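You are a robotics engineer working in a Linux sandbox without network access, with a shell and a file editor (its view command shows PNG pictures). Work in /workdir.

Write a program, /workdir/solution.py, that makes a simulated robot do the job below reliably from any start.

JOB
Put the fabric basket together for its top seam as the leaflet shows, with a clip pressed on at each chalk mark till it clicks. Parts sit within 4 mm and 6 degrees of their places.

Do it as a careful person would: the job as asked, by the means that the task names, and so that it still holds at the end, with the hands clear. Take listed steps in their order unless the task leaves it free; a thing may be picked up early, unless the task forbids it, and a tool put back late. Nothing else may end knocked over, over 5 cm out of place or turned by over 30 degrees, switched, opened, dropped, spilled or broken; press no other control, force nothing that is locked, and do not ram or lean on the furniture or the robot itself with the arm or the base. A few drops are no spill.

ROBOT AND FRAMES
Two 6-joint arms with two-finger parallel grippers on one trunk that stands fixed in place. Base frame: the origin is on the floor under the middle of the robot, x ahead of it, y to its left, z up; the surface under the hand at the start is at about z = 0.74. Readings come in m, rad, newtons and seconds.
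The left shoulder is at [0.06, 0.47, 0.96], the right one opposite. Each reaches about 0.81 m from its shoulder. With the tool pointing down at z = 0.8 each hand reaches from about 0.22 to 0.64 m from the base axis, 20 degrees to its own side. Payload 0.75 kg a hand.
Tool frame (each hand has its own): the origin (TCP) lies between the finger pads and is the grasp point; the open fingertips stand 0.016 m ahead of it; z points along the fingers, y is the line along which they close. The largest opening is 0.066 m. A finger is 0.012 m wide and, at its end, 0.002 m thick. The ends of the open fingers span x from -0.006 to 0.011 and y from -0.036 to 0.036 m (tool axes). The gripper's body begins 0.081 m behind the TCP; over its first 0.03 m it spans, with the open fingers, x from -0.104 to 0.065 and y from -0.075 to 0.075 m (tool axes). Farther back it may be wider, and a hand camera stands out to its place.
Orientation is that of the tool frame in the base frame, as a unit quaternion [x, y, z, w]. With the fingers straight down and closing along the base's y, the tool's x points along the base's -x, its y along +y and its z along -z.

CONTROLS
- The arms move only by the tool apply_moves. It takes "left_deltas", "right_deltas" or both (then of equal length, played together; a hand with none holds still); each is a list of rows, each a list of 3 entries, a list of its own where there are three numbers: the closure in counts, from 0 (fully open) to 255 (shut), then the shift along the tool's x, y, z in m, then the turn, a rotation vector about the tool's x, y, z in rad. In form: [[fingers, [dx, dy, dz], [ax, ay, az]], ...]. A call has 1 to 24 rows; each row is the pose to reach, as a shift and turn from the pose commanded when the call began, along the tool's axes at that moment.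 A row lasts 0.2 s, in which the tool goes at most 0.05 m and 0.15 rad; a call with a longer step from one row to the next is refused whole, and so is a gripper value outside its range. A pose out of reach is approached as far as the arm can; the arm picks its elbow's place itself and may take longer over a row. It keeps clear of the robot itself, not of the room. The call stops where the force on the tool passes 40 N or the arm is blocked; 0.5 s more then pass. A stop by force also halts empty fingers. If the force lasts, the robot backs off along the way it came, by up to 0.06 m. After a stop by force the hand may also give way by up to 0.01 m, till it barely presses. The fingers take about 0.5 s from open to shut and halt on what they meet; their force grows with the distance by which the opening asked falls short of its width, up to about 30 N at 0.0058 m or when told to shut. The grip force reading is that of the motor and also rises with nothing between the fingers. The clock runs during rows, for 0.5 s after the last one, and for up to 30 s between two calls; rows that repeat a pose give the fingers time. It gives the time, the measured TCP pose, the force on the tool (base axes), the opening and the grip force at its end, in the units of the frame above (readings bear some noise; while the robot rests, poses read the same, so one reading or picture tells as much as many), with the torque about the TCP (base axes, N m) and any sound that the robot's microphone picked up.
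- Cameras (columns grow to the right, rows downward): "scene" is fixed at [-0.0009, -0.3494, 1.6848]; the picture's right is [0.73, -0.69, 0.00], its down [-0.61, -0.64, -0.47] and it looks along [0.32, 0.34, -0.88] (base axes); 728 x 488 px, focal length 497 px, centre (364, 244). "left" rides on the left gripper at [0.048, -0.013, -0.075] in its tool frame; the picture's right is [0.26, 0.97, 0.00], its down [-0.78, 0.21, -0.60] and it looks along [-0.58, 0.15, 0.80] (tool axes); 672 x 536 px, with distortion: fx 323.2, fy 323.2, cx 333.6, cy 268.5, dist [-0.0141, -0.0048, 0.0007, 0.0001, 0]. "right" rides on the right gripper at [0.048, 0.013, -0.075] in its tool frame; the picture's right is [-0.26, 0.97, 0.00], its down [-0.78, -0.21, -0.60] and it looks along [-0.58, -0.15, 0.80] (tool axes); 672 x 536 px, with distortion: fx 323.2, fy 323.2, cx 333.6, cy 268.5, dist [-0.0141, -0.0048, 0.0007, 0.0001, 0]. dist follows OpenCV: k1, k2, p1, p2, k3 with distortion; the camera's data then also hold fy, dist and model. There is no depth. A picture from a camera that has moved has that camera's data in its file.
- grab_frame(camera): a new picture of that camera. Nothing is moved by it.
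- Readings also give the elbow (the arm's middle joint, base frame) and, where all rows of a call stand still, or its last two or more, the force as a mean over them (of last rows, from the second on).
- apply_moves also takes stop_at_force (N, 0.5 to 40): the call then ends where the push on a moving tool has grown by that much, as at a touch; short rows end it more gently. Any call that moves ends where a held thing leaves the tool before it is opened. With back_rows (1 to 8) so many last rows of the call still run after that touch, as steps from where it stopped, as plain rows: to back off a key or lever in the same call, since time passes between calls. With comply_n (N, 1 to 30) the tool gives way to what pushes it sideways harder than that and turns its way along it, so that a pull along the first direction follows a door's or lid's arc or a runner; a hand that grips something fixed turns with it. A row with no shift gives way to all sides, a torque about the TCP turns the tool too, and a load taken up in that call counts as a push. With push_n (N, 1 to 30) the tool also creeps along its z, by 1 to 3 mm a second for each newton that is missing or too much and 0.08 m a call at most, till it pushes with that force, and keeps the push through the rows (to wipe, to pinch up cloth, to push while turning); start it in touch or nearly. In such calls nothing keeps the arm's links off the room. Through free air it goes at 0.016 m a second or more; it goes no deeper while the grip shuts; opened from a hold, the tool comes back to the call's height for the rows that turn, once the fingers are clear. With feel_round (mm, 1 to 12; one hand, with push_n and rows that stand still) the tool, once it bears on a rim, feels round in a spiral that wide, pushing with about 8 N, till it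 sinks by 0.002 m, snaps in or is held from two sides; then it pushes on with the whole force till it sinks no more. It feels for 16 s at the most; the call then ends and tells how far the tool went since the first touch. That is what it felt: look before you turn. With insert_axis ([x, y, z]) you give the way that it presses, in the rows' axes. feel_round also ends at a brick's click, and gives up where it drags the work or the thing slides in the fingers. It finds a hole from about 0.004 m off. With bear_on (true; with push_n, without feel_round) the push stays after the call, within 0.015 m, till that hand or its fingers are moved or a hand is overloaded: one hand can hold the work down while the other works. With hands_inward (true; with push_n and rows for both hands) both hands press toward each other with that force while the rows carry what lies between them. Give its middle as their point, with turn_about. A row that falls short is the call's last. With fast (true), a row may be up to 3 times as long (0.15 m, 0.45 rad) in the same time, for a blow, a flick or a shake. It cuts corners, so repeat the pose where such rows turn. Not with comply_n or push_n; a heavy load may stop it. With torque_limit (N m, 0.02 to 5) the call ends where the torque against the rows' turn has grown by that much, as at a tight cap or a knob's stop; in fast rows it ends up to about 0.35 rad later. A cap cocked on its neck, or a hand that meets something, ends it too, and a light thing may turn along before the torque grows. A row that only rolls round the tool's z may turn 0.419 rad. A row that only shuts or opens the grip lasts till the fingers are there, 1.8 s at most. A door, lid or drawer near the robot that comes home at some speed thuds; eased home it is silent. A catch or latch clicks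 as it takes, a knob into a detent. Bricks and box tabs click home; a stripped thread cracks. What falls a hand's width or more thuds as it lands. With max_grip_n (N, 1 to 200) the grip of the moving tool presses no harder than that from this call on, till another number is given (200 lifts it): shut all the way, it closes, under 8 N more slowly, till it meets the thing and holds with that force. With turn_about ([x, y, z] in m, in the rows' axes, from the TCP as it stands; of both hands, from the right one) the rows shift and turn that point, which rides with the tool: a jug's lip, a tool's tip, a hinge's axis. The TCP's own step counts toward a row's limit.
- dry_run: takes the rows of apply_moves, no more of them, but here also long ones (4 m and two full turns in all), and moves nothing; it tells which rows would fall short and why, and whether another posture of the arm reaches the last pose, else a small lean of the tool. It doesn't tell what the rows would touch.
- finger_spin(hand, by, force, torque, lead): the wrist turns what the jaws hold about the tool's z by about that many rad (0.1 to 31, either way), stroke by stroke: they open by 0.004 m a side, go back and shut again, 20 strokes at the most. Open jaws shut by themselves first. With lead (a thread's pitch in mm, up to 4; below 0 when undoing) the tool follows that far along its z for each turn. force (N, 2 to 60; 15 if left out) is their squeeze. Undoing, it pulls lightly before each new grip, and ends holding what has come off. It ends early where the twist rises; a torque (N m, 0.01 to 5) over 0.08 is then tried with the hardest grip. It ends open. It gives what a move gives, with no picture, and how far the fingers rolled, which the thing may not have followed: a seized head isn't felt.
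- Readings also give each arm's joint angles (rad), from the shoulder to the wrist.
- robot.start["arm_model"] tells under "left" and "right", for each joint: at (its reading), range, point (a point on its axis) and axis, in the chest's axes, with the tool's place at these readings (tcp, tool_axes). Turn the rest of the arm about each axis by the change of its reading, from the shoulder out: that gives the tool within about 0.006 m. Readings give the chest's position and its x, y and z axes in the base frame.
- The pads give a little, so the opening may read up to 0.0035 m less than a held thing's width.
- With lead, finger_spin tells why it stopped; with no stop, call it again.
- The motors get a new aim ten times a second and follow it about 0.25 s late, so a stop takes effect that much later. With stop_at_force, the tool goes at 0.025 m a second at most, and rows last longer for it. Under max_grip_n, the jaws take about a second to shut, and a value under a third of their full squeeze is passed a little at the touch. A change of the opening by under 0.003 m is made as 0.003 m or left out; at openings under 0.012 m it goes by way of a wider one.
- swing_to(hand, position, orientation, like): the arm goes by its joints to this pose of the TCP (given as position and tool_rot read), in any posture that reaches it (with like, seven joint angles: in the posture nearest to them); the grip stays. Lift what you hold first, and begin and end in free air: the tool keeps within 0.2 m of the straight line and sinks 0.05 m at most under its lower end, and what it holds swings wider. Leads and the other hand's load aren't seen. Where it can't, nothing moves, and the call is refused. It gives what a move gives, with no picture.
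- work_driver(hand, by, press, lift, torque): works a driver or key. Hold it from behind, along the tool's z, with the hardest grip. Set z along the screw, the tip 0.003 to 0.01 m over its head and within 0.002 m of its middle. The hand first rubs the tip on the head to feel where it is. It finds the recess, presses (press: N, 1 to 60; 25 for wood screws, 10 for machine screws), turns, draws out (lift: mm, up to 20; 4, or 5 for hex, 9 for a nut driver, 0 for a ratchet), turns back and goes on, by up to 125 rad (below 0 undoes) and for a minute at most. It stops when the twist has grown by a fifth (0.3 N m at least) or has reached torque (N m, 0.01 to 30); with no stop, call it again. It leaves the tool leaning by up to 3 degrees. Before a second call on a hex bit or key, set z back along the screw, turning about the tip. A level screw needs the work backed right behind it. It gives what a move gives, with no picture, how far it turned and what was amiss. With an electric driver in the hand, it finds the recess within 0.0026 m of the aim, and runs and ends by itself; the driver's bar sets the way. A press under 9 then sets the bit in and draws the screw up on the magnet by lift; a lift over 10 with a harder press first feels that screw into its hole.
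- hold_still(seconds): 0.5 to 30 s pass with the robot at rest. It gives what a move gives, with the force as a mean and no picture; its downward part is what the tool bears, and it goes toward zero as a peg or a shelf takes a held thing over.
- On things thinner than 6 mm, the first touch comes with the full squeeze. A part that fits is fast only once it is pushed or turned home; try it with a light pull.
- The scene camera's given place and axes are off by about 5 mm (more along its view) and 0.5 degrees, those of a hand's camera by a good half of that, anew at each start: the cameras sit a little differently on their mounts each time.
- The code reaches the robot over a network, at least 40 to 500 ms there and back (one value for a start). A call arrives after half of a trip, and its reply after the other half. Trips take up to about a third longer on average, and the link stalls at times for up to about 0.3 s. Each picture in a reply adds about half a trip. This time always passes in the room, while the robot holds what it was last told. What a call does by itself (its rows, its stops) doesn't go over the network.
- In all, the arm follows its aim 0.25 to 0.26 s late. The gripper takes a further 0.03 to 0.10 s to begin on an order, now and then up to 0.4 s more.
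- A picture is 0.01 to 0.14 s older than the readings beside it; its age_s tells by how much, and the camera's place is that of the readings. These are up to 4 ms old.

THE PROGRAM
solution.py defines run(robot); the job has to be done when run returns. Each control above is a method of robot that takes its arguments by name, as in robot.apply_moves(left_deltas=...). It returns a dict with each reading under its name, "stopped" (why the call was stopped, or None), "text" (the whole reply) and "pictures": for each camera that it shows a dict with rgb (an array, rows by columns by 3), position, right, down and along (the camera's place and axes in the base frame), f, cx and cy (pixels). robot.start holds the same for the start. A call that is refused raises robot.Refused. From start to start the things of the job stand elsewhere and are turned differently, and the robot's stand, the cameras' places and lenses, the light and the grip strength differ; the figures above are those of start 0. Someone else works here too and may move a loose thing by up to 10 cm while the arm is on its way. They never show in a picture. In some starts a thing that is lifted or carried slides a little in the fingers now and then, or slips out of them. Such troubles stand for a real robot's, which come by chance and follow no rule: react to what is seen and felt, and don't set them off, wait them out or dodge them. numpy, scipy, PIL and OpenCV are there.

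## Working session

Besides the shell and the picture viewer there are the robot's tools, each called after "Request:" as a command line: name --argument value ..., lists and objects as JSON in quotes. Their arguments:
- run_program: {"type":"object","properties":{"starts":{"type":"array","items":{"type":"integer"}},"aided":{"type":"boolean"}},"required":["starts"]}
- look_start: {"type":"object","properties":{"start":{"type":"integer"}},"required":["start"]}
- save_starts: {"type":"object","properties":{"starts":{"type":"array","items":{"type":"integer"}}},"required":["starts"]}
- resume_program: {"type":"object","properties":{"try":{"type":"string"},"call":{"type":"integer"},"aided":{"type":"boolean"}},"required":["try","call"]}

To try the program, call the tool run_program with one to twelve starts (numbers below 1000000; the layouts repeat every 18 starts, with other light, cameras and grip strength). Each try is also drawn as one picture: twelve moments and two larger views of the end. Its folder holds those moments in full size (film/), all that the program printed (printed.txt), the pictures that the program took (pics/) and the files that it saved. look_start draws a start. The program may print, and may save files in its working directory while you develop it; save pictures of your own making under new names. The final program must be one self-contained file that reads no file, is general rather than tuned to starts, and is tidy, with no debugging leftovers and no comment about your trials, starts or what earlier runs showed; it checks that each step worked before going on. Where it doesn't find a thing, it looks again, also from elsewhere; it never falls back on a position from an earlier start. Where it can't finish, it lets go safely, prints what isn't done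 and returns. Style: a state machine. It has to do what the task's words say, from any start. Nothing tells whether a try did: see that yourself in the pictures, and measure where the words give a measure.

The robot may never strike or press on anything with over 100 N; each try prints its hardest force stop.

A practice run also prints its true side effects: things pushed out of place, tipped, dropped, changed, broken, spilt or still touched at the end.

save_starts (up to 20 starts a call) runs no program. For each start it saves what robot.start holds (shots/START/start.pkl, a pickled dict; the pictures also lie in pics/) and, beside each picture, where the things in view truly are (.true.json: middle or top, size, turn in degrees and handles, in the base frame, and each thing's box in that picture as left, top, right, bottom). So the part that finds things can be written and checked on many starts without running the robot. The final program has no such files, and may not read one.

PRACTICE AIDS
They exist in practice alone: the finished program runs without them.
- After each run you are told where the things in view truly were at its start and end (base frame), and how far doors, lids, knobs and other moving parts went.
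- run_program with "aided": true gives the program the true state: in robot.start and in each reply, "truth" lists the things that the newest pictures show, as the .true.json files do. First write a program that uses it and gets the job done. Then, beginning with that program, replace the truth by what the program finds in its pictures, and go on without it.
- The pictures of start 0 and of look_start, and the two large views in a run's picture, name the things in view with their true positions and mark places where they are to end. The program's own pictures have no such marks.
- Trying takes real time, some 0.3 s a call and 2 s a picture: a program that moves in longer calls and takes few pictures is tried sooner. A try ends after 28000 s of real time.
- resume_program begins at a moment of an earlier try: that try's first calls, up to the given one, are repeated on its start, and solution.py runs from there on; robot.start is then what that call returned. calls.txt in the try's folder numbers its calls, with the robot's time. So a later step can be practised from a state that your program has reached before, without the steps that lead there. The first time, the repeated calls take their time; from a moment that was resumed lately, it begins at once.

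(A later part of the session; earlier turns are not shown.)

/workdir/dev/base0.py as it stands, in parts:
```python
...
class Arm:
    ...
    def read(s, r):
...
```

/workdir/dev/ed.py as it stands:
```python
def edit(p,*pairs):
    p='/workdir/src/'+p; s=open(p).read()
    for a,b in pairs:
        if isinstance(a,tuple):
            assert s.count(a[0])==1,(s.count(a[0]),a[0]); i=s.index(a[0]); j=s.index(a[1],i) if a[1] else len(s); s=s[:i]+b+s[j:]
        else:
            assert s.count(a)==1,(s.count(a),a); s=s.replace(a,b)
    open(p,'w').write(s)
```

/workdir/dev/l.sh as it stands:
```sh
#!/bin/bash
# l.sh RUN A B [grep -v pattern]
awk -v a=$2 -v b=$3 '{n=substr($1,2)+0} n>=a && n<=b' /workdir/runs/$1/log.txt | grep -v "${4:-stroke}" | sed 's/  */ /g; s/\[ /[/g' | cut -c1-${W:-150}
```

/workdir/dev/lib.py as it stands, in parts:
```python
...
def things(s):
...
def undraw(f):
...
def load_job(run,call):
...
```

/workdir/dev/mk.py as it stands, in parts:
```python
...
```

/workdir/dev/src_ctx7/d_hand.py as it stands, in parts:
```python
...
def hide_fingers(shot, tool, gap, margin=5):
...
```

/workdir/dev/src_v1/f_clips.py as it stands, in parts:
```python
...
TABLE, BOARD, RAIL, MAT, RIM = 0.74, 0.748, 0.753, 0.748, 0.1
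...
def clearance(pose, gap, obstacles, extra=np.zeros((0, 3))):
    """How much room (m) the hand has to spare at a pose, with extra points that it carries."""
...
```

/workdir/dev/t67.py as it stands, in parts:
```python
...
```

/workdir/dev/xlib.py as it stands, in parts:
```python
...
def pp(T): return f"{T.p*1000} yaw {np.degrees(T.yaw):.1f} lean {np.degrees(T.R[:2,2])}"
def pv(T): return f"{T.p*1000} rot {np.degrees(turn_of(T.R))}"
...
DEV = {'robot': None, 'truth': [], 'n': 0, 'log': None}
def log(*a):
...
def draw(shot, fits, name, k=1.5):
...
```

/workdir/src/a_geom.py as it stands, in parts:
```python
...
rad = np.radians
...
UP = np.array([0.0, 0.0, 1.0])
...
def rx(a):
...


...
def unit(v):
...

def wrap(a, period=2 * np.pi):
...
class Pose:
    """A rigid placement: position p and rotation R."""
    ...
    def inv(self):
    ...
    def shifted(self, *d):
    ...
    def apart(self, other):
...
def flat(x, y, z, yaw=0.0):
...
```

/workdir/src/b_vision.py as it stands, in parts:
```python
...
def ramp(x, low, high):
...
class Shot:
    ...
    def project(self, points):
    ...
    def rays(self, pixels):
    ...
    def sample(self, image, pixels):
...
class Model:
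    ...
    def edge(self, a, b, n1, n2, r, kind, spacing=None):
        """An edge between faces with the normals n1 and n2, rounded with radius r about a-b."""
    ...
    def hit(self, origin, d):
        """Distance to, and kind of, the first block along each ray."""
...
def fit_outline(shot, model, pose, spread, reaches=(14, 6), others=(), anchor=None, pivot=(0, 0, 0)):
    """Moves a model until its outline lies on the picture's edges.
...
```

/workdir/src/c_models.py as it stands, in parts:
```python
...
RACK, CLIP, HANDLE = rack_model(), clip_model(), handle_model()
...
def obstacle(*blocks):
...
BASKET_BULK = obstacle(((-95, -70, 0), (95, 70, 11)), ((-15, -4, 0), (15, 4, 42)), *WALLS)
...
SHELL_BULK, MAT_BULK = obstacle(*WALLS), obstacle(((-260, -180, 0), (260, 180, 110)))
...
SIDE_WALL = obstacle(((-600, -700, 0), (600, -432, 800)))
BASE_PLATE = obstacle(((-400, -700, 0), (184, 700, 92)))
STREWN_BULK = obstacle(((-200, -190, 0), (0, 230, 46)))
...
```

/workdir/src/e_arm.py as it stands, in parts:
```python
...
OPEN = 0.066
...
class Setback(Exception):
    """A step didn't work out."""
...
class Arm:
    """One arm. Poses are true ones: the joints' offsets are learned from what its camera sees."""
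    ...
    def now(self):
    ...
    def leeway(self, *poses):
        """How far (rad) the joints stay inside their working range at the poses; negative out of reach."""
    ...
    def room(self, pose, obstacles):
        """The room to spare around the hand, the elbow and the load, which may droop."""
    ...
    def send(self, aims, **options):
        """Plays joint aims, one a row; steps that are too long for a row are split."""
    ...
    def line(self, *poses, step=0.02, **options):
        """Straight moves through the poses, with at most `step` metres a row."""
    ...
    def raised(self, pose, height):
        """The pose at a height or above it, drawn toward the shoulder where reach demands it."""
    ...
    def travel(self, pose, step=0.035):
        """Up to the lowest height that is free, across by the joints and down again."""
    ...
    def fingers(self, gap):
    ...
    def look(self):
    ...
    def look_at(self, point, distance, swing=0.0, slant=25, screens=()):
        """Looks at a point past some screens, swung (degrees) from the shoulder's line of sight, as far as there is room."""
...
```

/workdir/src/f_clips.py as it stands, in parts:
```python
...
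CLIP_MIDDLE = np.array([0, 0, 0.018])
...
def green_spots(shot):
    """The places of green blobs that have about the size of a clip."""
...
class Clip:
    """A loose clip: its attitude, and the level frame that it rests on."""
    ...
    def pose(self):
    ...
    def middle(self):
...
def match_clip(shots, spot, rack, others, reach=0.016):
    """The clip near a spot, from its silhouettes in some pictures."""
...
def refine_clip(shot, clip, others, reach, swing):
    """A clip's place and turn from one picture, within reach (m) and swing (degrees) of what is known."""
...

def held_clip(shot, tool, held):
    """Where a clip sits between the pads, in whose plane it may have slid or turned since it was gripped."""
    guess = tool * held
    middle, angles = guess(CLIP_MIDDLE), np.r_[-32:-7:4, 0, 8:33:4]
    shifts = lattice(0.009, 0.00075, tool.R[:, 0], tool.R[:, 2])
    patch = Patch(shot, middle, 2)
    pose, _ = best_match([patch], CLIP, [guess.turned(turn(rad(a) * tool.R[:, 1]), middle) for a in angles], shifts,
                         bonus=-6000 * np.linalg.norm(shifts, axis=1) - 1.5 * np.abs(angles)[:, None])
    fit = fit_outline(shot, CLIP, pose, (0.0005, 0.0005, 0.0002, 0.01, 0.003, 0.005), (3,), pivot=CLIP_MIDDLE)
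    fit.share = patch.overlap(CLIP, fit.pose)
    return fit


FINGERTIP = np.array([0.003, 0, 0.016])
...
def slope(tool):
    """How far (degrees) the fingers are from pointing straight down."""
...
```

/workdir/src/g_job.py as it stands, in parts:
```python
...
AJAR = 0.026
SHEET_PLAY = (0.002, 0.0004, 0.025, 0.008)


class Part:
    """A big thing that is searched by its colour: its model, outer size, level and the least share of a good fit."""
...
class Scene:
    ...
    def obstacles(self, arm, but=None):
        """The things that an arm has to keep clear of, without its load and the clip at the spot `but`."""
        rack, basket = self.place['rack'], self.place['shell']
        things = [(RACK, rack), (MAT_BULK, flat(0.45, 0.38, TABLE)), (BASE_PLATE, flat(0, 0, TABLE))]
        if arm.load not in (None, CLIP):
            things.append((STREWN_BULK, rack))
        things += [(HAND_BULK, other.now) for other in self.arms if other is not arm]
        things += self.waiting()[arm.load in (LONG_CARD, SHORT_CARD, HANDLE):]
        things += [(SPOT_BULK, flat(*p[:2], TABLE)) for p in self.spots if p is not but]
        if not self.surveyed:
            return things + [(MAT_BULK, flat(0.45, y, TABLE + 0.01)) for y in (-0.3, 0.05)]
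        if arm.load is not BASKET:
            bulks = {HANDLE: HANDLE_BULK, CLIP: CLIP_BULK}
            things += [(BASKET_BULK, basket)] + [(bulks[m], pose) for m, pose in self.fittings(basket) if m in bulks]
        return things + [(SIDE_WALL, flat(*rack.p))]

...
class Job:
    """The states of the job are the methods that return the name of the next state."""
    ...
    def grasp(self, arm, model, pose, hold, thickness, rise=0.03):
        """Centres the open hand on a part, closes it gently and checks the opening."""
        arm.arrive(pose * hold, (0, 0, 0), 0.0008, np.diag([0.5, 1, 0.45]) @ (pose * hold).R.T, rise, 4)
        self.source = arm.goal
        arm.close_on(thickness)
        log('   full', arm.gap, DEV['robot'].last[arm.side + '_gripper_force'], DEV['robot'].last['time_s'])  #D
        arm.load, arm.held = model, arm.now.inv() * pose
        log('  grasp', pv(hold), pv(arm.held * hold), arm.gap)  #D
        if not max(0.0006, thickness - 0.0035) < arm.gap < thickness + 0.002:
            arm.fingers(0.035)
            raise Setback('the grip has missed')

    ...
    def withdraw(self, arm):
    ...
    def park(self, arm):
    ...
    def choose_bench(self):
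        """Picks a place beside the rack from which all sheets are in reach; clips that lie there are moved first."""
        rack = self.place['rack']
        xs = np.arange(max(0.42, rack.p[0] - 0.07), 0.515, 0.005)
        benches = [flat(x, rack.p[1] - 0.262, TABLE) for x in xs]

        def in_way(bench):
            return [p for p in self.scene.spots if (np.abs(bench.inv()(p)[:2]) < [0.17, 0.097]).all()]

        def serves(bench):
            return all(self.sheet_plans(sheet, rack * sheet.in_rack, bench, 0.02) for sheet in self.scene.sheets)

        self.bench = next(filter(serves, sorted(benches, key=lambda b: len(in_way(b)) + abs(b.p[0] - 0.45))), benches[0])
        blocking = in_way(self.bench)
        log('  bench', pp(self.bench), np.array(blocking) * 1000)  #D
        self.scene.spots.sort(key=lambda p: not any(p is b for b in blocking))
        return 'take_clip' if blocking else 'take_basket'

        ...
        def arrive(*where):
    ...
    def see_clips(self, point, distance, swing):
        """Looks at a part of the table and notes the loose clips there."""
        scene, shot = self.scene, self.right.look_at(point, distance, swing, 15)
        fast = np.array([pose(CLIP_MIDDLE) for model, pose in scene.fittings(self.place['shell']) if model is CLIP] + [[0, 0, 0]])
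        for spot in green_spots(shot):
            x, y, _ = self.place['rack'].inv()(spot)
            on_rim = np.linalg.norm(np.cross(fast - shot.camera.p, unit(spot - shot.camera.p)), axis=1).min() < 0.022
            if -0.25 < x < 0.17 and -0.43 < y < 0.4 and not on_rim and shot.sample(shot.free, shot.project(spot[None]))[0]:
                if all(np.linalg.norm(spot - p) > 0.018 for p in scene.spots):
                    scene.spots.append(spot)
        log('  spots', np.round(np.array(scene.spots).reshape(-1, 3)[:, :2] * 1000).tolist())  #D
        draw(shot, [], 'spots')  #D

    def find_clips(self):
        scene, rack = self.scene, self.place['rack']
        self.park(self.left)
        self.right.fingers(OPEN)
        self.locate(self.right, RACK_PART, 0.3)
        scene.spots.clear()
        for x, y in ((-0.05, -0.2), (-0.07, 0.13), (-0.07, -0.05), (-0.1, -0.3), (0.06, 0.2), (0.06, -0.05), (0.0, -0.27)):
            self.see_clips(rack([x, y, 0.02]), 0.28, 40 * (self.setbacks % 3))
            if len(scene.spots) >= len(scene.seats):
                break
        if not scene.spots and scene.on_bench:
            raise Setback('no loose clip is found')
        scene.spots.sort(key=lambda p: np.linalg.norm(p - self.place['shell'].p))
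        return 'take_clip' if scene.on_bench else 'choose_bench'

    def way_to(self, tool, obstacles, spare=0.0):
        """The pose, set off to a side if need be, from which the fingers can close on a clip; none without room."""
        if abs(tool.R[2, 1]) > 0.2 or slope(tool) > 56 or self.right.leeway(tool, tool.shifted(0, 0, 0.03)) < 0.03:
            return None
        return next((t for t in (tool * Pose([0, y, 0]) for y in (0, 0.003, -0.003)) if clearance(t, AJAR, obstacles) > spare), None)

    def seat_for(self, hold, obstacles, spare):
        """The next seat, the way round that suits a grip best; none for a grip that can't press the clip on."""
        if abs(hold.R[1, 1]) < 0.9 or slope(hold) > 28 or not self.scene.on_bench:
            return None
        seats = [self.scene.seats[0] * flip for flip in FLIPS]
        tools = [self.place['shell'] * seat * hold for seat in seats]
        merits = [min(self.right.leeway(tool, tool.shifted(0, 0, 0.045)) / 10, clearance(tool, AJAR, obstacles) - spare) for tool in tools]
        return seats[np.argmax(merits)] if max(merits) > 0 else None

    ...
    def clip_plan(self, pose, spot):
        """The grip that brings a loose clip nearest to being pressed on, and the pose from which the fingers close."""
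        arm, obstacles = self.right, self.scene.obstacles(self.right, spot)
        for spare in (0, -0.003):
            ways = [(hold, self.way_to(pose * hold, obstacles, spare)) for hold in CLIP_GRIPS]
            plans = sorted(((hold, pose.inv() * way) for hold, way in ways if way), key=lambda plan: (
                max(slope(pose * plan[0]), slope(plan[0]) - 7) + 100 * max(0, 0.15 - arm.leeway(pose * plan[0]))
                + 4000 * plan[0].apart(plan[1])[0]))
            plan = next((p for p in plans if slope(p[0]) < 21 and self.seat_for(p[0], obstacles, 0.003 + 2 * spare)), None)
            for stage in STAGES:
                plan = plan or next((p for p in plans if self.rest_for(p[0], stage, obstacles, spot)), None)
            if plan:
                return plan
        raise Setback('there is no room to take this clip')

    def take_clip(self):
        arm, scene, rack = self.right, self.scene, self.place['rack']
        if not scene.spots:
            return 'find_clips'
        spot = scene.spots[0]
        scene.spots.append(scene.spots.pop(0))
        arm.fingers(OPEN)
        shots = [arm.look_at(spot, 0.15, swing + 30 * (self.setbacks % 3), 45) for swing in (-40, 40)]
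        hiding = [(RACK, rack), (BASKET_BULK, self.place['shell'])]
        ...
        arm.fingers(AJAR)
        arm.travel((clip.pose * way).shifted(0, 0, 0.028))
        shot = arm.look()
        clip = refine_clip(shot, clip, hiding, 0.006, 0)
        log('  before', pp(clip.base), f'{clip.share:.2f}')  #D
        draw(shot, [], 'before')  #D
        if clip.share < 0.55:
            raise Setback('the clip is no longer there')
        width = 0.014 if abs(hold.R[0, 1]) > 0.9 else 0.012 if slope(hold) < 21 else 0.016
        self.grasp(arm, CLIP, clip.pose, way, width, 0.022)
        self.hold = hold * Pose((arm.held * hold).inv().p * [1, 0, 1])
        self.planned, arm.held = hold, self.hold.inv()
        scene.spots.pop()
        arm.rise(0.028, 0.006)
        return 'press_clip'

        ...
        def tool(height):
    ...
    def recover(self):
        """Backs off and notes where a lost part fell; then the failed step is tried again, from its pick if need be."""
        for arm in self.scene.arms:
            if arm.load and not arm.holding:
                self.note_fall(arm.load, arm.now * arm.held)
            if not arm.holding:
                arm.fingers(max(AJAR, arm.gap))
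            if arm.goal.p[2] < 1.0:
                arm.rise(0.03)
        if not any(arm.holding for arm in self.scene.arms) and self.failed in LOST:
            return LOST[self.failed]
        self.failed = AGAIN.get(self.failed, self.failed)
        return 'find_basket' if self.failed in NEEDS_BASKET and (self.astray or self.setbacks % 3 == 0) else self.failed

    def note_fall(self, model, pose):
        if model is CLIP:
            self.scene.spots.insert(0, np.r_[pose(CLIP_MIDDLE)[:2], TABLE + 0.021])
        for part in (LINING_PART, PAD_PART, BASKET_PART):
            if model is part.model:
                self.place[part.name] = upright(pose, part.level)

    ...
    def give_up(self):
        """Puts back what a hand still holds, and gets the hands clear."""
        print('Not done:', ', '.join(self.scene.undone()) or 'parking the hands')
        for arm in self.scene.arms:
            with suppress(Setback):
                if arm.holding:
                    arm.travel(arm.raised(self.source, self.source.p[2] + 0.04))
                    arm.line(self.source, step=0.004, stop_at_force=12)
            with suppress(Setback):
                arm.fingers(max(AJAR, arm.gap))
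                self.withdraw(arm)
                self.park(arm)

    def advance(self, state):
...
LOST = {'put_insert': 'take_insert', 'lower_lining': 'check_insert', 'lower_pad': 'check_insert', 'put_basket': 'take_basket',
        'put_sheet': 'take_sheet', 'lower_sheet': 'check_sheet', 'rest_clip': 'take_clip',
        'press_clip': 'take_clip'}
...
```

Request:
resume_program --try "033_start41" --call 199 --aided true

```text
start 41: the program ran to its end; ended at 393 s after 18 calls; force stops 0; side effects: basket short0 is still touched; picture: runs/036_start41/film.png
truly, at the start (base frame, m): basket shell middle [0.488, 0.072, 0.79], turned -96.0 degrees; striped lining middle [0.579, 0.353, 0.796], turned -70.0 degrees; base pad middle [0.415, 0.352, 0.765], turned -89.0 degrees; long stiffener middle [0.623, -0.148, 0.794], turned -90.0 degrees; short stiffener middle [0.622, -0.3, 0.777], turned -90.0 degrees; basket handle middle [0.519, -0.138, 0.8], turned -90.0 degrees; long stiffener middle [0.573, -0.148, 0.794], turned -90.0 degrees; short stiffener middle [0.572, -0.3, 0.777], turned -90.0 degrees; basket handle middle [0.519, -0.282, 0.8], turned -90.0 degrees; binding clip middle [0.419, -0.041, 0.749], turned -8.0 degrees; binding clip middle [0.415, -0.158, 0.764], turned 161.0 degrees; binding clip middle [0.459, -0.24, 0.769], turned -90.0 degrees; binding clip middle [0.4, -0.346, 0.764], turned 162.0 degrees; binding clip middle [0.344, -0.044, 0.756], turned -108.0 degrees; binding clip middle [0.339, -0.182, 0.756], turned 92.0 degrees; binding clip middle [0.38, -0.206, 0.764], turned -1.0 degrees
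truly, at the end (base frame, m): basket shell middle [0.43, -0.47, 0.79], turned -180.0 degrees; striped lining middle [0.431, -0.47, 0.792], turned -180.0 degrees; short stiffener middle [0.621, -0.301, 0.809], turned -90.0 degrees; basket handle middle [0.518, -0.138, 0.8], turned -90.0 degrees; basket handle middle [0.517, -0.282, 0.8], turned -90.0 degrees; binding clip middle [0.458, -0.24, 0.769], turned -90.0 degrees; binding clip middle [0.398, -0.346, 0.764], turned 162.0 degrees; binding clip middle [0.316, -0.271, 0.747], turned -111.0 degrees; basket parts board middle [0.506, -0.21, 0.756], turned -90.0 degrees; basket parts board middle [0.491, 0.353, 0.744], turned -89.0 degrees
201 None None [(' clip', [0.366, -0.304, 0.764], 0), ('board', [0.507, -0.21, 0.756], 0), ('board', [0.491, 0.353, 0.744], 0)]
203 None None [(' clip', [0.366, -0.304, 0.764], 0), ('board', [0.507, -0.21, 0.756], 0), ('board', [0.491, 0.353, 0.744], 0)]
205 None None [(' clip', [0.366, -0.304, 0.764], 0), ('board', [0.507, -0.21, 0.756], 0), ('board', [0.491, 0.353, 0.744], 0)]
206 None None [(' clip', [0.366, -0.304, 0.764], 0), ('board', [0.507, -0.21, 0.756], 0), ('board', [0.491, 0.353, 0.744], 0)]
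207 None None [(' clip', [0.366, -0.304, 0.764], 0), ('board', [0.507, -0.21, 0.756], 0), ('board', [0.491, 0.353, 0.744], 0)]
208 None None [(' clip', [0.366, -0.304, 0.764], 0), ('board', [0.507, -0.21, 0.756], 0), ('board', [0.491, 0.353, 0.744], 0)]
210 None None [(' clip', [0.316, -0.271, 0.747], 90), ('board', [0.506, -0.21, 0.756], 0), ('board', [0.491, 0.353, 0.744], 0)]
```

```bash
cd /workdir; W=140 dev/l.sh 036_start41 194 216 TRUE; cat runs/036_start41/calls.txt | tail -7
```

```text
[199] STATE take_sheet t=367
[202] rack 0.83 107 [-1.19 0.48 -0.13] rot [0.04 -0.18 -0.31]
[202] sheet 0.88 65 [0.44 0.18 -1.04] rot [-1.53 -0.02 -0.08]
[206] stroke [-0.18 1.77 -1.39] [-9.5 -6.1 1.58]
[207] stroke [-0.78 -1.45 1.55] [2.69 4.52 -0.16]
[208] stroke [-0.5 0.14 0.26] [1.37 3.35 -1.41]
[209] full 0.0012 31.8 391.2
[209] grasp [-13.08 0. 55. ] rot [-177.27 0. -31.26] [-0.63 1.2 -2.69] rot [-0.2 -0.22 0.23] 0.0012
[210] lifted [-0.49 0.9 -5.69] [1.2 0.1 -4.7]
[210] STATE put_sheet t=393
211 386.2 s apply_moves
212 386.2 s grab_frame
213 388.5 s apply_moves
214 388.7 s grab_frame
215 391.2 s apply_moves
216 393.0 s apply_moves
217 393.0 s grab_frame
```

```bash
cd /workdir; ls shots; cat > dev/t73.py <<'E'
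exec(open('/workdir/dev/lib.py').read())
for s in range(18):
    T=things(s); racks=[t for t in T if 'board' in t['name'] and t['centre'][1]<0]
    if not racks: print(s,'no rack'); continue
    r=racks[0]; R=flat(r['centre'][0],r['centre'][1],0.74,rad(r['yaw']+90))
    out=[]
    for t in T:
        if 'clip' in t['name']:
            p=R.inv()(t['centre'])*1000; e=max(abs(p[0]),abs(p[1]))-142.5
            if abs(e)<14: out.append((np.round(p).tolist(),t['tilt'],round(e)))
    print(s,len([t for t in T if 'clip' in t['name']]),r['centre'][:2],out)
E
python3 dev/t73.py; ls -d runs/*start5 runs/*start23 runs/*start41
```

```text
0
1
10
11
12
13
14
15
16
17
2
3
4
5
6
7
8
9
0 no rack
1 no rack
2 no rack
3 no rack
4 no rack
5 no rack
6 no rack
7 no rack
8 no rack
9 no rack
10 no rack
11 no rack
12 no rack
13 no rack
14 no rack
15 no rack
16 no rack
17 no rack
runs/002_start5
runs/013_start5
runs/031_start41
runs/033_start41
runs/034_start41
runs/035_start41
runs/036_start41ls: cannot access 'runs/*start23': No such file or directory
```

```bash
cd /workdir; cat > dev/t73.py <<'E'
exec(open('/workdir/dev/lib.py').read())
for s in range(18):
    T=things(s); cards=[t for t in T if 'long stiff' in t['name']]; r=max(cards,key=lambda t:t['centre'][0])
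    R=flat(r['centre'][0],r['centre'][1],0.74,rad(wrap(r['yaw']+90,180)))*Pose([-0.116 if len(cards)>1 or 1 else 0,-0.062,0])
    out=[]
    for t in T:
        if 'clip' in t['name']:
            p=R.inv()(t['centre'])*1000; e=max(abs(p[0]),abs(p[1]))-142.5
            if abs(e)<14: out.append((np.round(p).astype(int).tolist(),t['tilt'],round(e)))
    print(s,len(cards),len([t for t in T if 'clip' in t['name']]),R.p[:2],out)
E
python3 dev/t73.py; grep -h "spots\| clip [uo]" runs/031_start41/log.txt | cut -c1-170 | head -20
```

```text
0 2 7 [ 0.41 -0.21] [([-40, -144, 24], 0, 2)]
1 2 7 [ 0.41 -0.21] []
2 2 7 [ 0.46 -0.26] [([-135, 133, 24], 0, -8), ([-138, 32, 24], 0, -5)]
3 2 7 [ 0.41 -0.21] []
4 2 7 [ 0.51 -0.21] [([-47, 132, 24], 0, -10), ([-131, 12, 24], 0, -12)]
5 2 7 [ 0.51 -0.21] [([-107, -136, 24], 0, -7)]
6 2 7 [ 0.51 -0.21] [([-141, -9, 24], 0, -2)]
7 2 7 [ 0.41 -0.21] [([-80, -136, 24], 0, -7), ([-130, 5, 24], 0, -12)]
8 2 7 [ 0.41 -0.21] [([-26, 142, 24], 0, 0), ([-12, -132, 24], 0, -10)]
9 2 7 [ 0.46 -0.26] []
10 2 7 [ 0.46 -0.21] [([-62, -135, 24], 0, -8), ([-113, 138, 24], 0, -4)]
11 2 7 [ 0.41 -0.21] [([-129, -27, 24], 0, -14)]
12 2 7 [ 0.41 -0.21] [([36, 135, 24], 0, -8)]
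13 2 7 [ 0.46 -0.26] [([-129, 133, 24], 0, -10), ([-132, 18, 24], 0, -11)]
14 2 7 [ 0.46 -0.26] [([-132, 33, 24], 0, -11)]
15 2 7 [ 0.41 -0.21] []
16 2 7 [ 0.46 -0.26] [([-133, 1, 24], 0, -10), ([-141, -66, 24], 0, -2)]
17 2 7 [ 0.46 -0.26] [([-125, 139, 24], 0, -4)]
[77]   spots [[366.0, -295.0], [377.0, -199.0], [412.0, -149.0], [400.0, -338.0], [459.0, -225.0]]
```

```bash
cd /workdir; cat > dev/x_watch2.py <<'E'
def _watch(tag):
    r = DEV['robot'].r.grab_frame(camera='scene')
    print(tag, DEV['robot'].last['right_finger_gap'], DEV['robot'].last['right_gripper_force'], DEV['robot'].last['right_position'], DEV['robot'].last['right_wrist_force'], [(t['centre'], t['tilt']) for t in r['truth'] if ('clip' in t['name'] and t['centre'][0] < 0.375 and t['centre'][1] < -0.19) or 'board' in t['name'] and t['centre'][1] < 0])
def close_on(self, thickness):
    _watch('start')
    for gap in (0.016, 0.012, 0.0087, 0.0053, 0.002, 0.0003, 0):
        self.grip = int(round(255 * (1 - gap / OPEN)))
        self.send([self.aim] * 2); _watch(gap)
Arm.close_on = close_on
def _put(self): _watch('lifted')
Job.put_sheet = _put
E
python3 dev/mk.py resume 033_start41 199 dev/x_watch2.py
```

```text
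/workdir/runs/033_start41/c0199_take_sheet.ck
2077 lines
```

Request:
resume_program --try "033_start41" --call 199 --aided true

```text
start 41: the program ran to its end; ended at 398 s after 26 calls; force stops 0; side effects: basket short0 is still touched; picture: runs/037_start41/film.png
truly, at the start (base frame, m): basket shell middle [0.488, 0.072, 0.79], turned -96.0 degrees; striped lining middle [0.579, 0.353, 0.796], turned -70.0 degrees; base pad middle [0.415, 0.352, 0.765], turned -89.0 degrees; long stiffener middle [0.623, -0.148, 0.794], turned -90.0 degrees; short stiffener middle [0.622, -0.3, 0.777], turned -90.0 degrees; basket handle middle [0.519, -0.138, 0.8], turned -90.0 degrees; long stiffener middle [0.573, -0.148, 0.794], turned -90.0 degrees; short stiffener middle [0.572, -0.3, 0.777], turned -90.0 degrees; basket handle middle [0.519, -0.282, 0.8], turned -90.0 degrees; binding clip middle [0.419, -0.041, 0.749], turned -8.0 degrees; binding clip middle [0.415, -0.158, 0.764], turned 161.0 degrees; binding clip middle [0.459, -0.24, 0.769], turned -90.0 degrees; binding clip middle [0.4, -0.346, 0.764], turned 162.0 degrees; binding clip middle [0.344, -0.044, 0.756], turned -108.0 degrees; binding clip middle [0.339, -0.182, 0.756], turned 92.0 degrees; binding clip middle [0.38, -0.206, 0.764], turned -1.0 degrees
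truly, at the end (base frame, m): basket shell middle [0.43, -0.47, 0.79], turned -180.0 degrees; striped lining middle [0.431, -0.47, 0.792], turned -180.0 degrees; short stiffener middle [0.62, -0.3, 0.808], turned -90.0 degrees; basket handle middle [0.518, -0.138, 0.8], turned -90.0 degrees; basket handle middle [0.518, -0.282, 0.8], turned -90.0 degrees; binding clip middle [0.458, -0.24, 0.769], turned -90.0 degrees; binding clip middle [0.399, -0.346, 0.764], turned 162.0 degrees; binding clip middle [0.365, -0.304, 0.764], turned -114.0 degrees; basket parts board middle [0.506, -0.21, 0.756], turned -90.0 degrees; basket parts board middle [0.491, 0.353, 0.744], turned -89.0 degrees
start 0.03 0.1 [0.6192, -0.3115, 0.8026] [-5.9, -1.1, 1.8] [([0.366, -0.304, 0.764], 0), ([0.507, -0.21, 0.756], 0)]
0.016 0.016 0.0 [0.6175, -0.3109, 0.7999] [-7.9, -1.7, -0.2] [([0.366, -0.304, 0.764], 0), ([0.507, -0.21, 0.756], 0)]
0.012 0.012 0.1 [0.6178, -0.3108, 0.8001] [-11.9, -2.0, 1.1] [([0.366, -0.304, 0.764], 0), ([0.507, -0.21, 0.756], 0)]
0.0087 0.008 0.0 [0.6174, -0.3109, 0.7968] [5.8, 0.9, 0.4] [([0.366, -0.304, 0.764], 0), ([0.507, -0.21, 0.756], 0)]
0.0053 0.006 0.0 [0.6186, -0.3107, 0.7993] [4.4, 0.7, 1.8] [([0.366, -0.304, 0.764], 0), ([0.507, -0.21, 0.756], 0)]
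0.002 0.0022 2.2 [0.6186, -0.3106, 0.7991] [-3.9, -0.8, 0.7] [([0.366, -0.304, 0.764], 0), ([0.507, -0.21, 0.756], 0)]
0.0003 0.0012 31.7 [0.6187, -0.3107, 0.7991] [-2.4, -0.9, 0.5] [([0.366, -0.304, 0.764], 0), ([0.507, -0.21, 0.756], 0)]
0 0.0012 32.1 [0.6187, -0.3107, 0.7991] [-2.3, -0.3, 1.3] [([0.366, -0.304, 0.764], 0), ([0.507, -0.21, 0.756], 0)]
lifted 0.0012 32.4 [0.6178, -0.3111, 0.8305] [2.7, 0.7, -4.5] [([0.365, -0.304, 0.764], 0), ([0.506, -0.21, 0.756], 0)]
```

```bash
cd /workdir; cat > /tmp/e4.py <<'E'
exec(open('dev/ed.py').read())
edit('g_job.py',
 (("        arm.close_on(thickness)\n","        arm.load, arm.held = model, arm.now.inv() * pose"),"        arm.close_on(thickness)\n"),
 # bench: brink clips
 ('''        """Picks a place beside the rack from which all sheets are in reach; clips that lie there are moved first."""''',
  '''        """Picks a place beside the rack from which all sheets are in reach.

        Clips that lie there are moved first, and so are those that a jolt might throw off the rack's front edge.
        """'''),
 ("""        blocking = in_way(self.bench)
""","""        brink = [p for p in self.scene.spots if (np.abs(rack.inv()(p)[:2] + [0.143, 0]) < [0.007, 0.145]).all()]
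        blocking = in_way(self.bench) + brink * (self.setbacks == 0 and self.effort < 20)
"""),
 # way_to
 (("    def way_to(self, tool, obstacles, spare=0.0):","    def seat_for("),
 '''    def way_to(self, tool, obstacles, spare=0.0):
        """The pose, set off or leant to a side if need be, from which the fingers can close on a clip; none without room."""
        if abs(tool.R[2, 1]) > 0.2 or slope(tool) > 56 or self.right.leeway(tool, tool.shifted(0, 0, 0.03)) < 0.03:
            return None
        ways = (tool * Pose(FINGERTIP + [0, y, 0], rx(lean)) * Pose(-FINGERTIP)
                for lean in (0, 0.2, -0.2)[:3 if spare < 0 else 1] for y in (0, 0.003, -0.003))
        return next((way for way in ways if clearance(way, AJAR, obstacles) > spare and self.right.leeway(way) > 0), None)

'''),
 ("""                + 4000 * plan[0].apart(plan[1])[0]))""","""                + np.dot([4000, 200], plan[0].apart(plan[1]))))"""),
 (("    def take_clip(self):","        width = 0.014 if"),
 '''    def see_clip(self, spot):
        """Looks closely from two sides at the clip near a spot."""
        scene, rack = self.scene, self.place['rack']
        screens = [(BASKET_BULK, self.place['shell']), (BASE_PLATE, flat(0, 0, TABLE))]
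        shots = [self.right.look_at(spot, 0.15, swing + 30 * (self.setbacks % 3), 45, screens) for swing in (-40, 40)]
        nearest = [min(green_spots(shot), key=lambda p: np.linalg.norm(p - spot), default=UP) for shot in shots]
        centre = np.mean([spot] + 2 * [p for p in nearest if np.linalg.norm(p - spot) < 0.03], 0)
        clip = match_clip(shots, centre, rack, screens + [(RACK, rack)])
        for shot in shots: draw(shot, [], 'clip'); shots[0].tag = 1  #D
        log('  clip', clip.attitude, pp(clip.base), f'{clip.share:.2f}', (centre - spot) * 1000)  #D
        if clip.share < 0.6:
            scene.spots.pop()
            raise Setback('there is no clip at this spot')
        spot[:2] = clip.middle[:2]
        scene.spots[:] = [p for p in scene.spots if p is spot or np.linalg.norm(p - spot) > 0.018]
        return clip

    def take_clip(self):
        arm, scene = self.right, self.scene
        if not scene.spots:
            return 'find_clips'
        spot = scene.spots[0]
        scene.spots.append(scene.spots.pop(0))
        arm.fingers(OPEN)
        clip = self.see_clip(spot)
        hold, way = self.clip_plan(clip.pose, spot)
        log('  grip', pv(way), round(slope(clip.pose * hold)), round(slope(hold)))  #D
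        above = (clip.pose * way).shifted(0, 0, 0.028)
        arm.fingers(AJAR)
        arm.travel(above.shifted(0, 0, 0.015))
        arm.arrive(above, FINGERTIP, 0.002, rise=0.015, tries=2)
        shot = arm.look()
        clip = pinpoint_clip(shot, clip, [(RACK, self.place['rack'])])
        log('  before', pp(clip.base), f'{clip.share:.2f}')  #D
        draw(shot, [], 'before')  #D
        if clip.share < 0.55:
            raise Setback('the clip is no longer there')
'''),
 ("""        if not any(arm.holding for arm in self.scene.arms) and self.failed in LOST:
            return LOST[self.failed]
""","""        if not any(arm.holding for arm in self.scene.arms) and self.failed in LOST:
            return LOST[self.failed]
        if self.failed == 'put_insert' and not self.astray and self.setbacks % 2 == 0:
            self.put_back(self.left)
            return 'take_insert'
"""),
 ("""    def note_fall(self, model, pose):""",'''    def put_back(self, arm):
        """Sets the load down where it was gripped."""
        arm.travel(arm.raised(self.source, self.source.p[2] + 0.04))
        with suppress(Blocked):
            arm.line(self.source, step=0.004, stop_at_force=12)
        arm.fingers(max(AJAR, arm.gap))
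        self.withdraw(arm)

    def note_fall(self, model, pose):'''),
 ("""                if arm.holding:
                    arm.travel(arm.raised(self.source, self.source.p[2] + 0.04))
                    arm.line(self.source, step=0.004, stop_at_force=12)
            with suppress(Setback):
                arm.fingers(max(AJAR, arm.gap))
                self.withdraw(arm)
                self.park(arm)
""","""                if arm.holding:
                    self.put_back(arm)
            with suppress(Setback):
                arm.fingers(max(AJAR, arm.gap))
                self.withdraw(arm)
                self.park(arm)
"""))
edit('g_job.py',("; shots[0].tag = 1  #D","  #D"))
edit('f_clips.py',("def held_clip(shot, tool, held):",'''def pinpoint_clip(shot, clip, others):
    """A clip's place from close by, where its size also tells if the arm's own height is amiss."""
    clip = refine_clip(shot, clip, others, 0.008, 0)
    fit = fit_outline(shot, CLIP, clip.pose, (0.005, 0.005, 0.005, 0.02, 0.02, 0.02), (5, 3), pivot=CLIP_MIDDLE)
    shift = fit.pose(CLIP_MIDDLE) - clip.middle
    log('      pinpoint', f'{fit.share:.2f}', shift * 1000)  #D
    trust = ramp(fit.share, 0.5, 0.75) * ramp(abs(shift[2]), 0.001, 0.004) * (abs(shift[2]) < 0.008)
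    return Clip(clip.attitude, clip.base.shifted(trust * shift), clip.share)


def held_clip(shot, tool, held):'''))
E
python3 /tmp/e4.py; python3 dev/mk.py; python3 dev/names.py; python3 dev/t67.py 2>&1 | cut -c1-230 | tail -22
```

```text
2100 lines
attr? shot __dict__ 2060
unused run
unused __mul__
unused __call__
unused __getattr__
 lean 80 across 0 slope 19 leeway -0.36 clear 3.0 ['RACK'] table 3.0 q [ 0.95  1.39  0.19 -0.19  1.87 -0.56] []
 lean 70 across 0 slope 29 leeway -0.36 clear 2.2 ['RACK'] table 2.2 q [ 0.97  1.42  0.19 -0.27  2.01 -0.56] []
 lean 60 across 0 slope 39 leeway -0.36 clear 1.6 ['RACK'] table 1.6 q [ 0.99  1.45  0.19 -0.35  2.14 -0.58] []
 lean 50 across 0 slope 49 leeway -0.36 clear -14.0 ['RACK'] table -14.0 q [ 1.01  1.48  0.19 -0.43  2.26 -0.6 ] []
 lean 40 across 0 slope 59 leeway -0.37 clear -39.5 ['RACK'] table -39.5 q [ 1.02  1.52  0.19 -0.53  2.38 -0.65] []
033_start48 [ 399.2  -207.29  740.53] yaw 0.7 lean [0. 0.] [array([ 0.21, -0.02,  0.75])]
 lean 40 across 0 slope 59 leeway 0.30 clear -9.7 ['RACK'] table -9.7 q [ 0.84  0.85  1.73  1.3   1.06 -2.52] []
 lean 50 across 0 slope 49 leeway 0.38 clear -9.1 ['RACK'] table 1.0 q [ 0.9   0.77  1.74  1.16  0.92 -2.37] []
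 lean 60 across 0 slope 39 leeway 0.44 clear -4.7 ['RACK'] table 1.6 q [ 0.96  0.71  1.74  0.98  0.8  -2.16] []
 lean 70 across 0 slope 29 leeway 0.43 clear -4.4 ['BASE_PLATE'] table 2.2 q [ 1.03  0.68  1.71  0.73  0.73 -1.89] [('on a leg', 48), ('on a leg', 98)]
 lean 80 across 0 slope 19 leeway 0.43 clear -4.9 ['BASE_PLATE'] table 3.0 q [ 1.1   0.67  1.66  0.44  0.73 -1.59] [('on a leg', 48), ('on a leg', 98)]
 lean 90 across 0 slope 9 leeway 0.47 clear -11.8 ['BASE_PLATE'] table 4.0 q [ 1.18  0.68  1.6   0.17  0.78 -1.31] [('on a leg', 48), ('on a leg', 98)]
 lean 100 across 0 slope 1 leeway 0.43 clear -19.7 ['BASE_PLATE'] table 4.8 q [ 1.25  0.72  1.51 -0.05  0.89 -1.09] []
 lean 110 across 0 slope 11 leeway 0.37 clear -27.0 ['BASE_PLATE'] table 3.8 q [ 1.31  0.78  1.41 -0.22  1.04 -0.94] []
 lean 110 across 0 slope 11 leeway 0.38 clear -26.8 ['BASE_PLATE'] table 3.8 q [ 1.3   0.77  1.43 -0.22  1.03  2.2 ] []
 lean 100 across 0 slope 1 leeway 0.44 clear -19.4 ['BASE_PLATE'] table 4.8 q [ 1.24  0.71  1.53 -0.05  0.89  2.04] []
 lean 90 across 0 slope 9 leeway 0.47 clear -11.6 ['BASE_PLATE'] table 4.0 q [1.16 0.68 1.61 0.17 0.78 1.81] [('on a leg', 48), ('on a leg', 98)]
 lean 80 across 0 slope 19 leeway 0.42 clear -3.4 ['BASE_PLATE'] table 3.0 q [1.09 0.67 1.67 0.45 0.72 1.53] [('on a leg', 48), ('on a leg', 98)]
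 lean 70 across 0 slope 29 leeway 0.43 clear -1.1 ['BASE_PLATE'] table 2.2 q [1.02 0.68 1.72 0.73 0.73 1.23] [('on a leg', 48), ('on a leg', 98)]
 lean 60 across 0 slope 39 leeway 0.43 clear -8.5 ['RACK'] table 1.6 q [0.95 0.72 1.74 0.98 0.8  0.96] []
 lean 50 across 0 slope 49 leeway 0.37 clear -14.0 ['RACK'] table -14.0 q [0.89 0.78 1.74 1.17 0.92 0.76] []
 lean 40 across 0 slope 59 leeway 0.29 clear -39.5 ['RACK'] table -39.5 q [0.84 0.86 1.72 1.3  1.06 0.61] []
```

```bash
cd /workdir; cat > dev/t74.py <<'E'
exec(open('/workdir/dev/lib.py').read())
VIEWS=eval(sys.argv[1]); ims=[]
for run in ('033_start52','033_start48','033_start40'):
    f=sorted(glob.glob(f'runs/{run}/c*_take_clip.ck')); n=[int(x.split('/c')[-1][:4]) for x in f if int(x.split('/c')[-1][:4])>280][1]
    job=load_job(run,n); arm=job.right; rack=job.place['rack']; job.scene.spots=[]
    sh,_=undraw(sorted(glob.glob(f'runs/{run}/d*_spots.pkl'))[-1])
    X,Y=np.meshgrid(np.arange(0.3,-0.26,-0.01),np.arange(0.42,-0.45,-0.01),indexing='ij'); P=rack(np.stack([X,Y,0*X+0.014],-1).reshape(-1,3)); cnt=np.zeros(len(P)); first=np.full(len(P),9.)
    for k,(x,y) in enumerate(VIEWS):
        got=[]; arm.travel=lambda p:got.append(p); arm.look=lambda:None
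        try: arm.look_at(rack([x,y,0.02]),0.28,0,15,[(BASE_PLATE,flat(0,0,TABLE))])
        except Blocked: print('blocked',x,y); continue
        sh.camera=got[0]*arm.mount; hide_fingers(sh,got[0],0.066)
        ok=sh.sample(cv2.erode(sh.free,np.ones((15,15))),sh.project(P))>0.5; d=np.linalg.norm(P-sh.camera.p,axis=1); rays=unit(P-sh.camera.p)
        for m,T in ((BASE_PLATE,flat(0,0,TABLE)),(BASKET_BULK,job.place['shell']),(RACK,rack)):
            ok&=m.hit(T.inv()(sh.camera.p),rays@T.R)[0]>d-0.003
        ok&=d<0.5; cnt+=ok; first=np.where(ok,np.minimum(first,k),first)
    im=cv2.applyColorMap((np.minimum(cnt,4)*63).astype(np.uint8).reshape(X.shape),cv2.COLORMAP_VIRIDIS); im[cnt.reshape(X.shape)==0]=(0,0,255)
    im[(P[:,0]<0.184).reshape(X.shape)]=128; im[((np.maximum(abs(X),abs(Y))>0.135)&(np.maximum(abs(X),abs(Y))<0.145))]//=2
    ims.append(cv2.resize(im,None,fx=4,fy=4,interpolation=0))
cv2.imwrite('v/a.png',np.hstack(ims))
E
python3 dev/t74.py "((-0.05, -0.2), (-0.07, 0.13), (-0.07, -0.05), (-0.1, -0.3), (0.06, 0.2), (0.06, -0.05), (0.0, -0.27))"; cp v/a.png v/b.png; python3 dev/t74.py "((-0.05, -0.2), (-0.07, 0.13), (-0.07, -0.05), (-0.18, -0.1), (-0.17, 0.2), (-0.17, -0.3), (0.0, 0.28), (0.06, -0.05), (0.05, -0.3))"; python3 -c "
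import cv2,numpy as np; cv2.imwrite('v/a.png',np.vstack([cv2.imread('v/b.png'),cv2.imread('v/a.png')]))"
```

```text
(no output)
```

View /workdir/v/a.png

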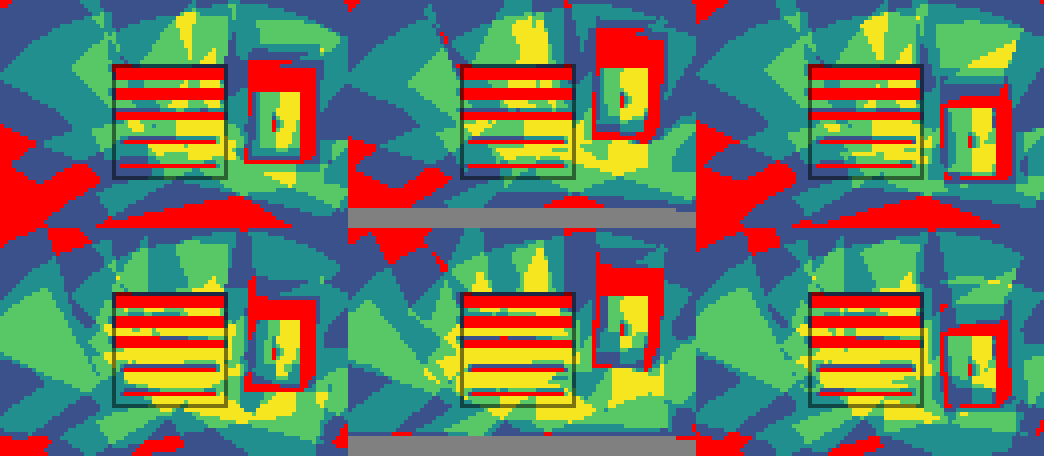

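```bash
cd /workdir; cat > /tmp/e5.py <<'E'
exec(open('dev/ed.py').read())
edit('g_job.py',
 ("        for x, y in ((-0.05, -0.2), (-0.07, 0.13), (-0.07, -0.05), (-0.1, -0.3), (0.06, 0.2), (0.06, -0.05), (0.0, -0.27)):","        for x, y in CLIP_VIEWS:"),
 ("SHEET_PLAY = (0.002, 0.0004, 0.025, 0.008)\n","""SHEET_PLAY = (0.002, 0.0004, 0.025, 0.008)
CLIP_VIEWS = ((-0.05, -0.2), (-0.07, 0.13), (-0.07, -0.05), (-0.18, -0.1), (-0.17, 0.2), (-0.17, -0.3),
              (0.0, 0.28), (0.06, -0.05), (0.05, -0.3))
"""),
 ("self.right.look_at(point, distance, swing, 15)","self.right.look_at(point, distance, swing, 15, [PLATE])"),
 ("[(BASKET_BULK, self.place['shell']), (BASE_PLATE, flat(0, 0, TABLE))]","[(BASKET_BULK, self.place['shell']), PLATE]"),
 ("(MAT_BULK, flat(0.45, 0.38, TABLE)), (BASE_PLATE, flat(0, 0, TABLE))]","(MAT_BULK, flat(0.45, 0.38, TABLE)), PLATE]"))
edit('c_models.py',("BASE_PLATE = obstacle(((-400, -700, 0), (184, 700, 92)))","PLATE = obstacle(((-400, -700, 0), (184, 700, 92))), flat(0, 0, TABLE)"))
E
python3 /tmp/e5.py; python3 dev/mk.py; python3 dev/names.py; grep -h "##" runs/0[12]*/log.txt runs/03[0-3]*/log.txt 2>/dev/null | sed 's/^\[[0-9]*\] *## //; s/row [0-9]*/row N/; s/at [0-9]* N/at N/' | cut -c1-120 | sort | uniq -c | sort -rn | head -20; grep -l "left the\|leaves\|slipped" runs/*/log.txt
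```

```text
2102 lines
attr? shot __dict__ 2062
unused run
unused __mul__
unused __call__
unused __getattr__
    150 None snap
     12 stopped in row N (left hand): the force on the tool changed by as much as was asked; the commanded pose now lies on the 
      6 stopped in row N (right hand): the force on the tool passed its limit at N (the readings are from after the stop); the c
      5 stopped in row N (right hand): the force on the tool changed by as much as was asked; the commanded pose now lies on the
      1 stopped in row N (right hand): the held thing left the tool; the commanded pose is now the measured one pop, thud, thud
      1 stopped in row N (right hand): the arm was blocked (upper arm on something outside); the commanded pose is now the measu
      1 stopped in row N (left hand): the held thing left the tool; the commanded pose is now the measured one None
      1 None thud, thud
runs/030_start6/log.txt
runs/031_start36/log.txt
```

```bash
cd /workdir; for r in 030_start6 031_start36; do grep -n -B7 -A8 "held thing left" runs/$r/log.txt | grep -v "stroke\|TRUE" | sed 's/  */ /g' | cut -c1-140 | head -24; echo; done; grep -l "thud" runs/*/log.txt
```

```text
571-[499] STATE press_clip t=1123
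572-[501] in hand 0.85 20 [-0.43 -0.6 1.15] rot [-0.18 0.39 -0.07]
573-[501] basket 0.16 18 [-4.5 -6.41 0.1 ] rot [ 0.03 -0.01 0.13]
574-[501] SETBACK in press_clip: the basket is not where it was
575-[501] STATE recover t=1125
576-[502] STATE find_basket t=1128
577-[504] locate shell 0 0.27 42 [ 425.91 -519.74 738.94] yaw -10.8 lean [-0.54 -0.12]
578:[505] ## stopped in row 12 (right hand): the held thing left the tool; the commanded pose is now the measured one pop, thud, thud
579:[505] SETBACK in find_basket: stopped in row 12 (right hand): the held thing left the tool; the commanded pose is now the measured one
580-[505] STATE recover t=1136
581-[506] STATE take_clip t=1137
582-[508] ## stopped in row 11 (right hand): the force on the tool passed its limit at 64 N (the readings are from after the stop); the comm
583-[508] SETBACK in take_clip: stopped in row 11 (right hand): the force on the tool passed its limit at 64 N (the readings are from after 
584-[508] STATE recover t=1142
585-[509] STATE take_clip t=1144
586-[513] match [('on a leg', -162, 0, 0.92), ('on a leg', -159, 0, 0.89), ('on its side', -69, 0, 0.75), ('on its side', -67, 0, 0.75), ('o
587-[513] clip on a leg [416.15 -12.13 740. ] yaw -162.0 lean [ 0. -0.] 0.92

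19-[21] STATE take_insert t=44
20-[23] locate lining 0 0.93 155 [474.36 361.73 748.58] yaw 81.0 lean [ 0.11 -0.27]
21-[26] before 0.88 156 [ 2.53 0.49 -0.25] rot [ 0.31 0.16 -0.24]
24-[29] grasp [54.3 62.3 88. ] rot [180. -0. 0.] [-0.06 0.47 -1.72] rot [ 0.17 -0.16 -0.09] 0.0022
25-[30] STATE put_insert t=62
26:[31] ## stopped in row 5 (left hand): the held thing left the tool; the commanded pose is now the measured one None
27:[31] SETBACK in put_insert: stopped in row 5 (left hand): the held thing left the tool; the commanded pose is now the measured one
28-[31] STATE recover t=64
29-[33] STATE take_insert t=67
30-[36] locate lining 0 0.95 163 [450.16 402.24 751.21] yaw 77.2 lean [3.09 0.09]
31-[38] locate lining 1 0.89 143 [451.14 402.21 751.41] yaw 77.7 lean [2.28 0.06]
32-[41] before 0.74 133 [1.82 1.05 0.95] rot [ 0.29 0.42 -0.37]
34-[43] grasp [54.3 62.3 88. ] rot [180. -0. 0.] [-0.59 0.11 -2.13] rot [-0.02 -0.01 -0.02] 0.0022
35-[44] STATE put_insert t=86

runs/030_start6/log.txt
runs/033_start41/log.txt
```

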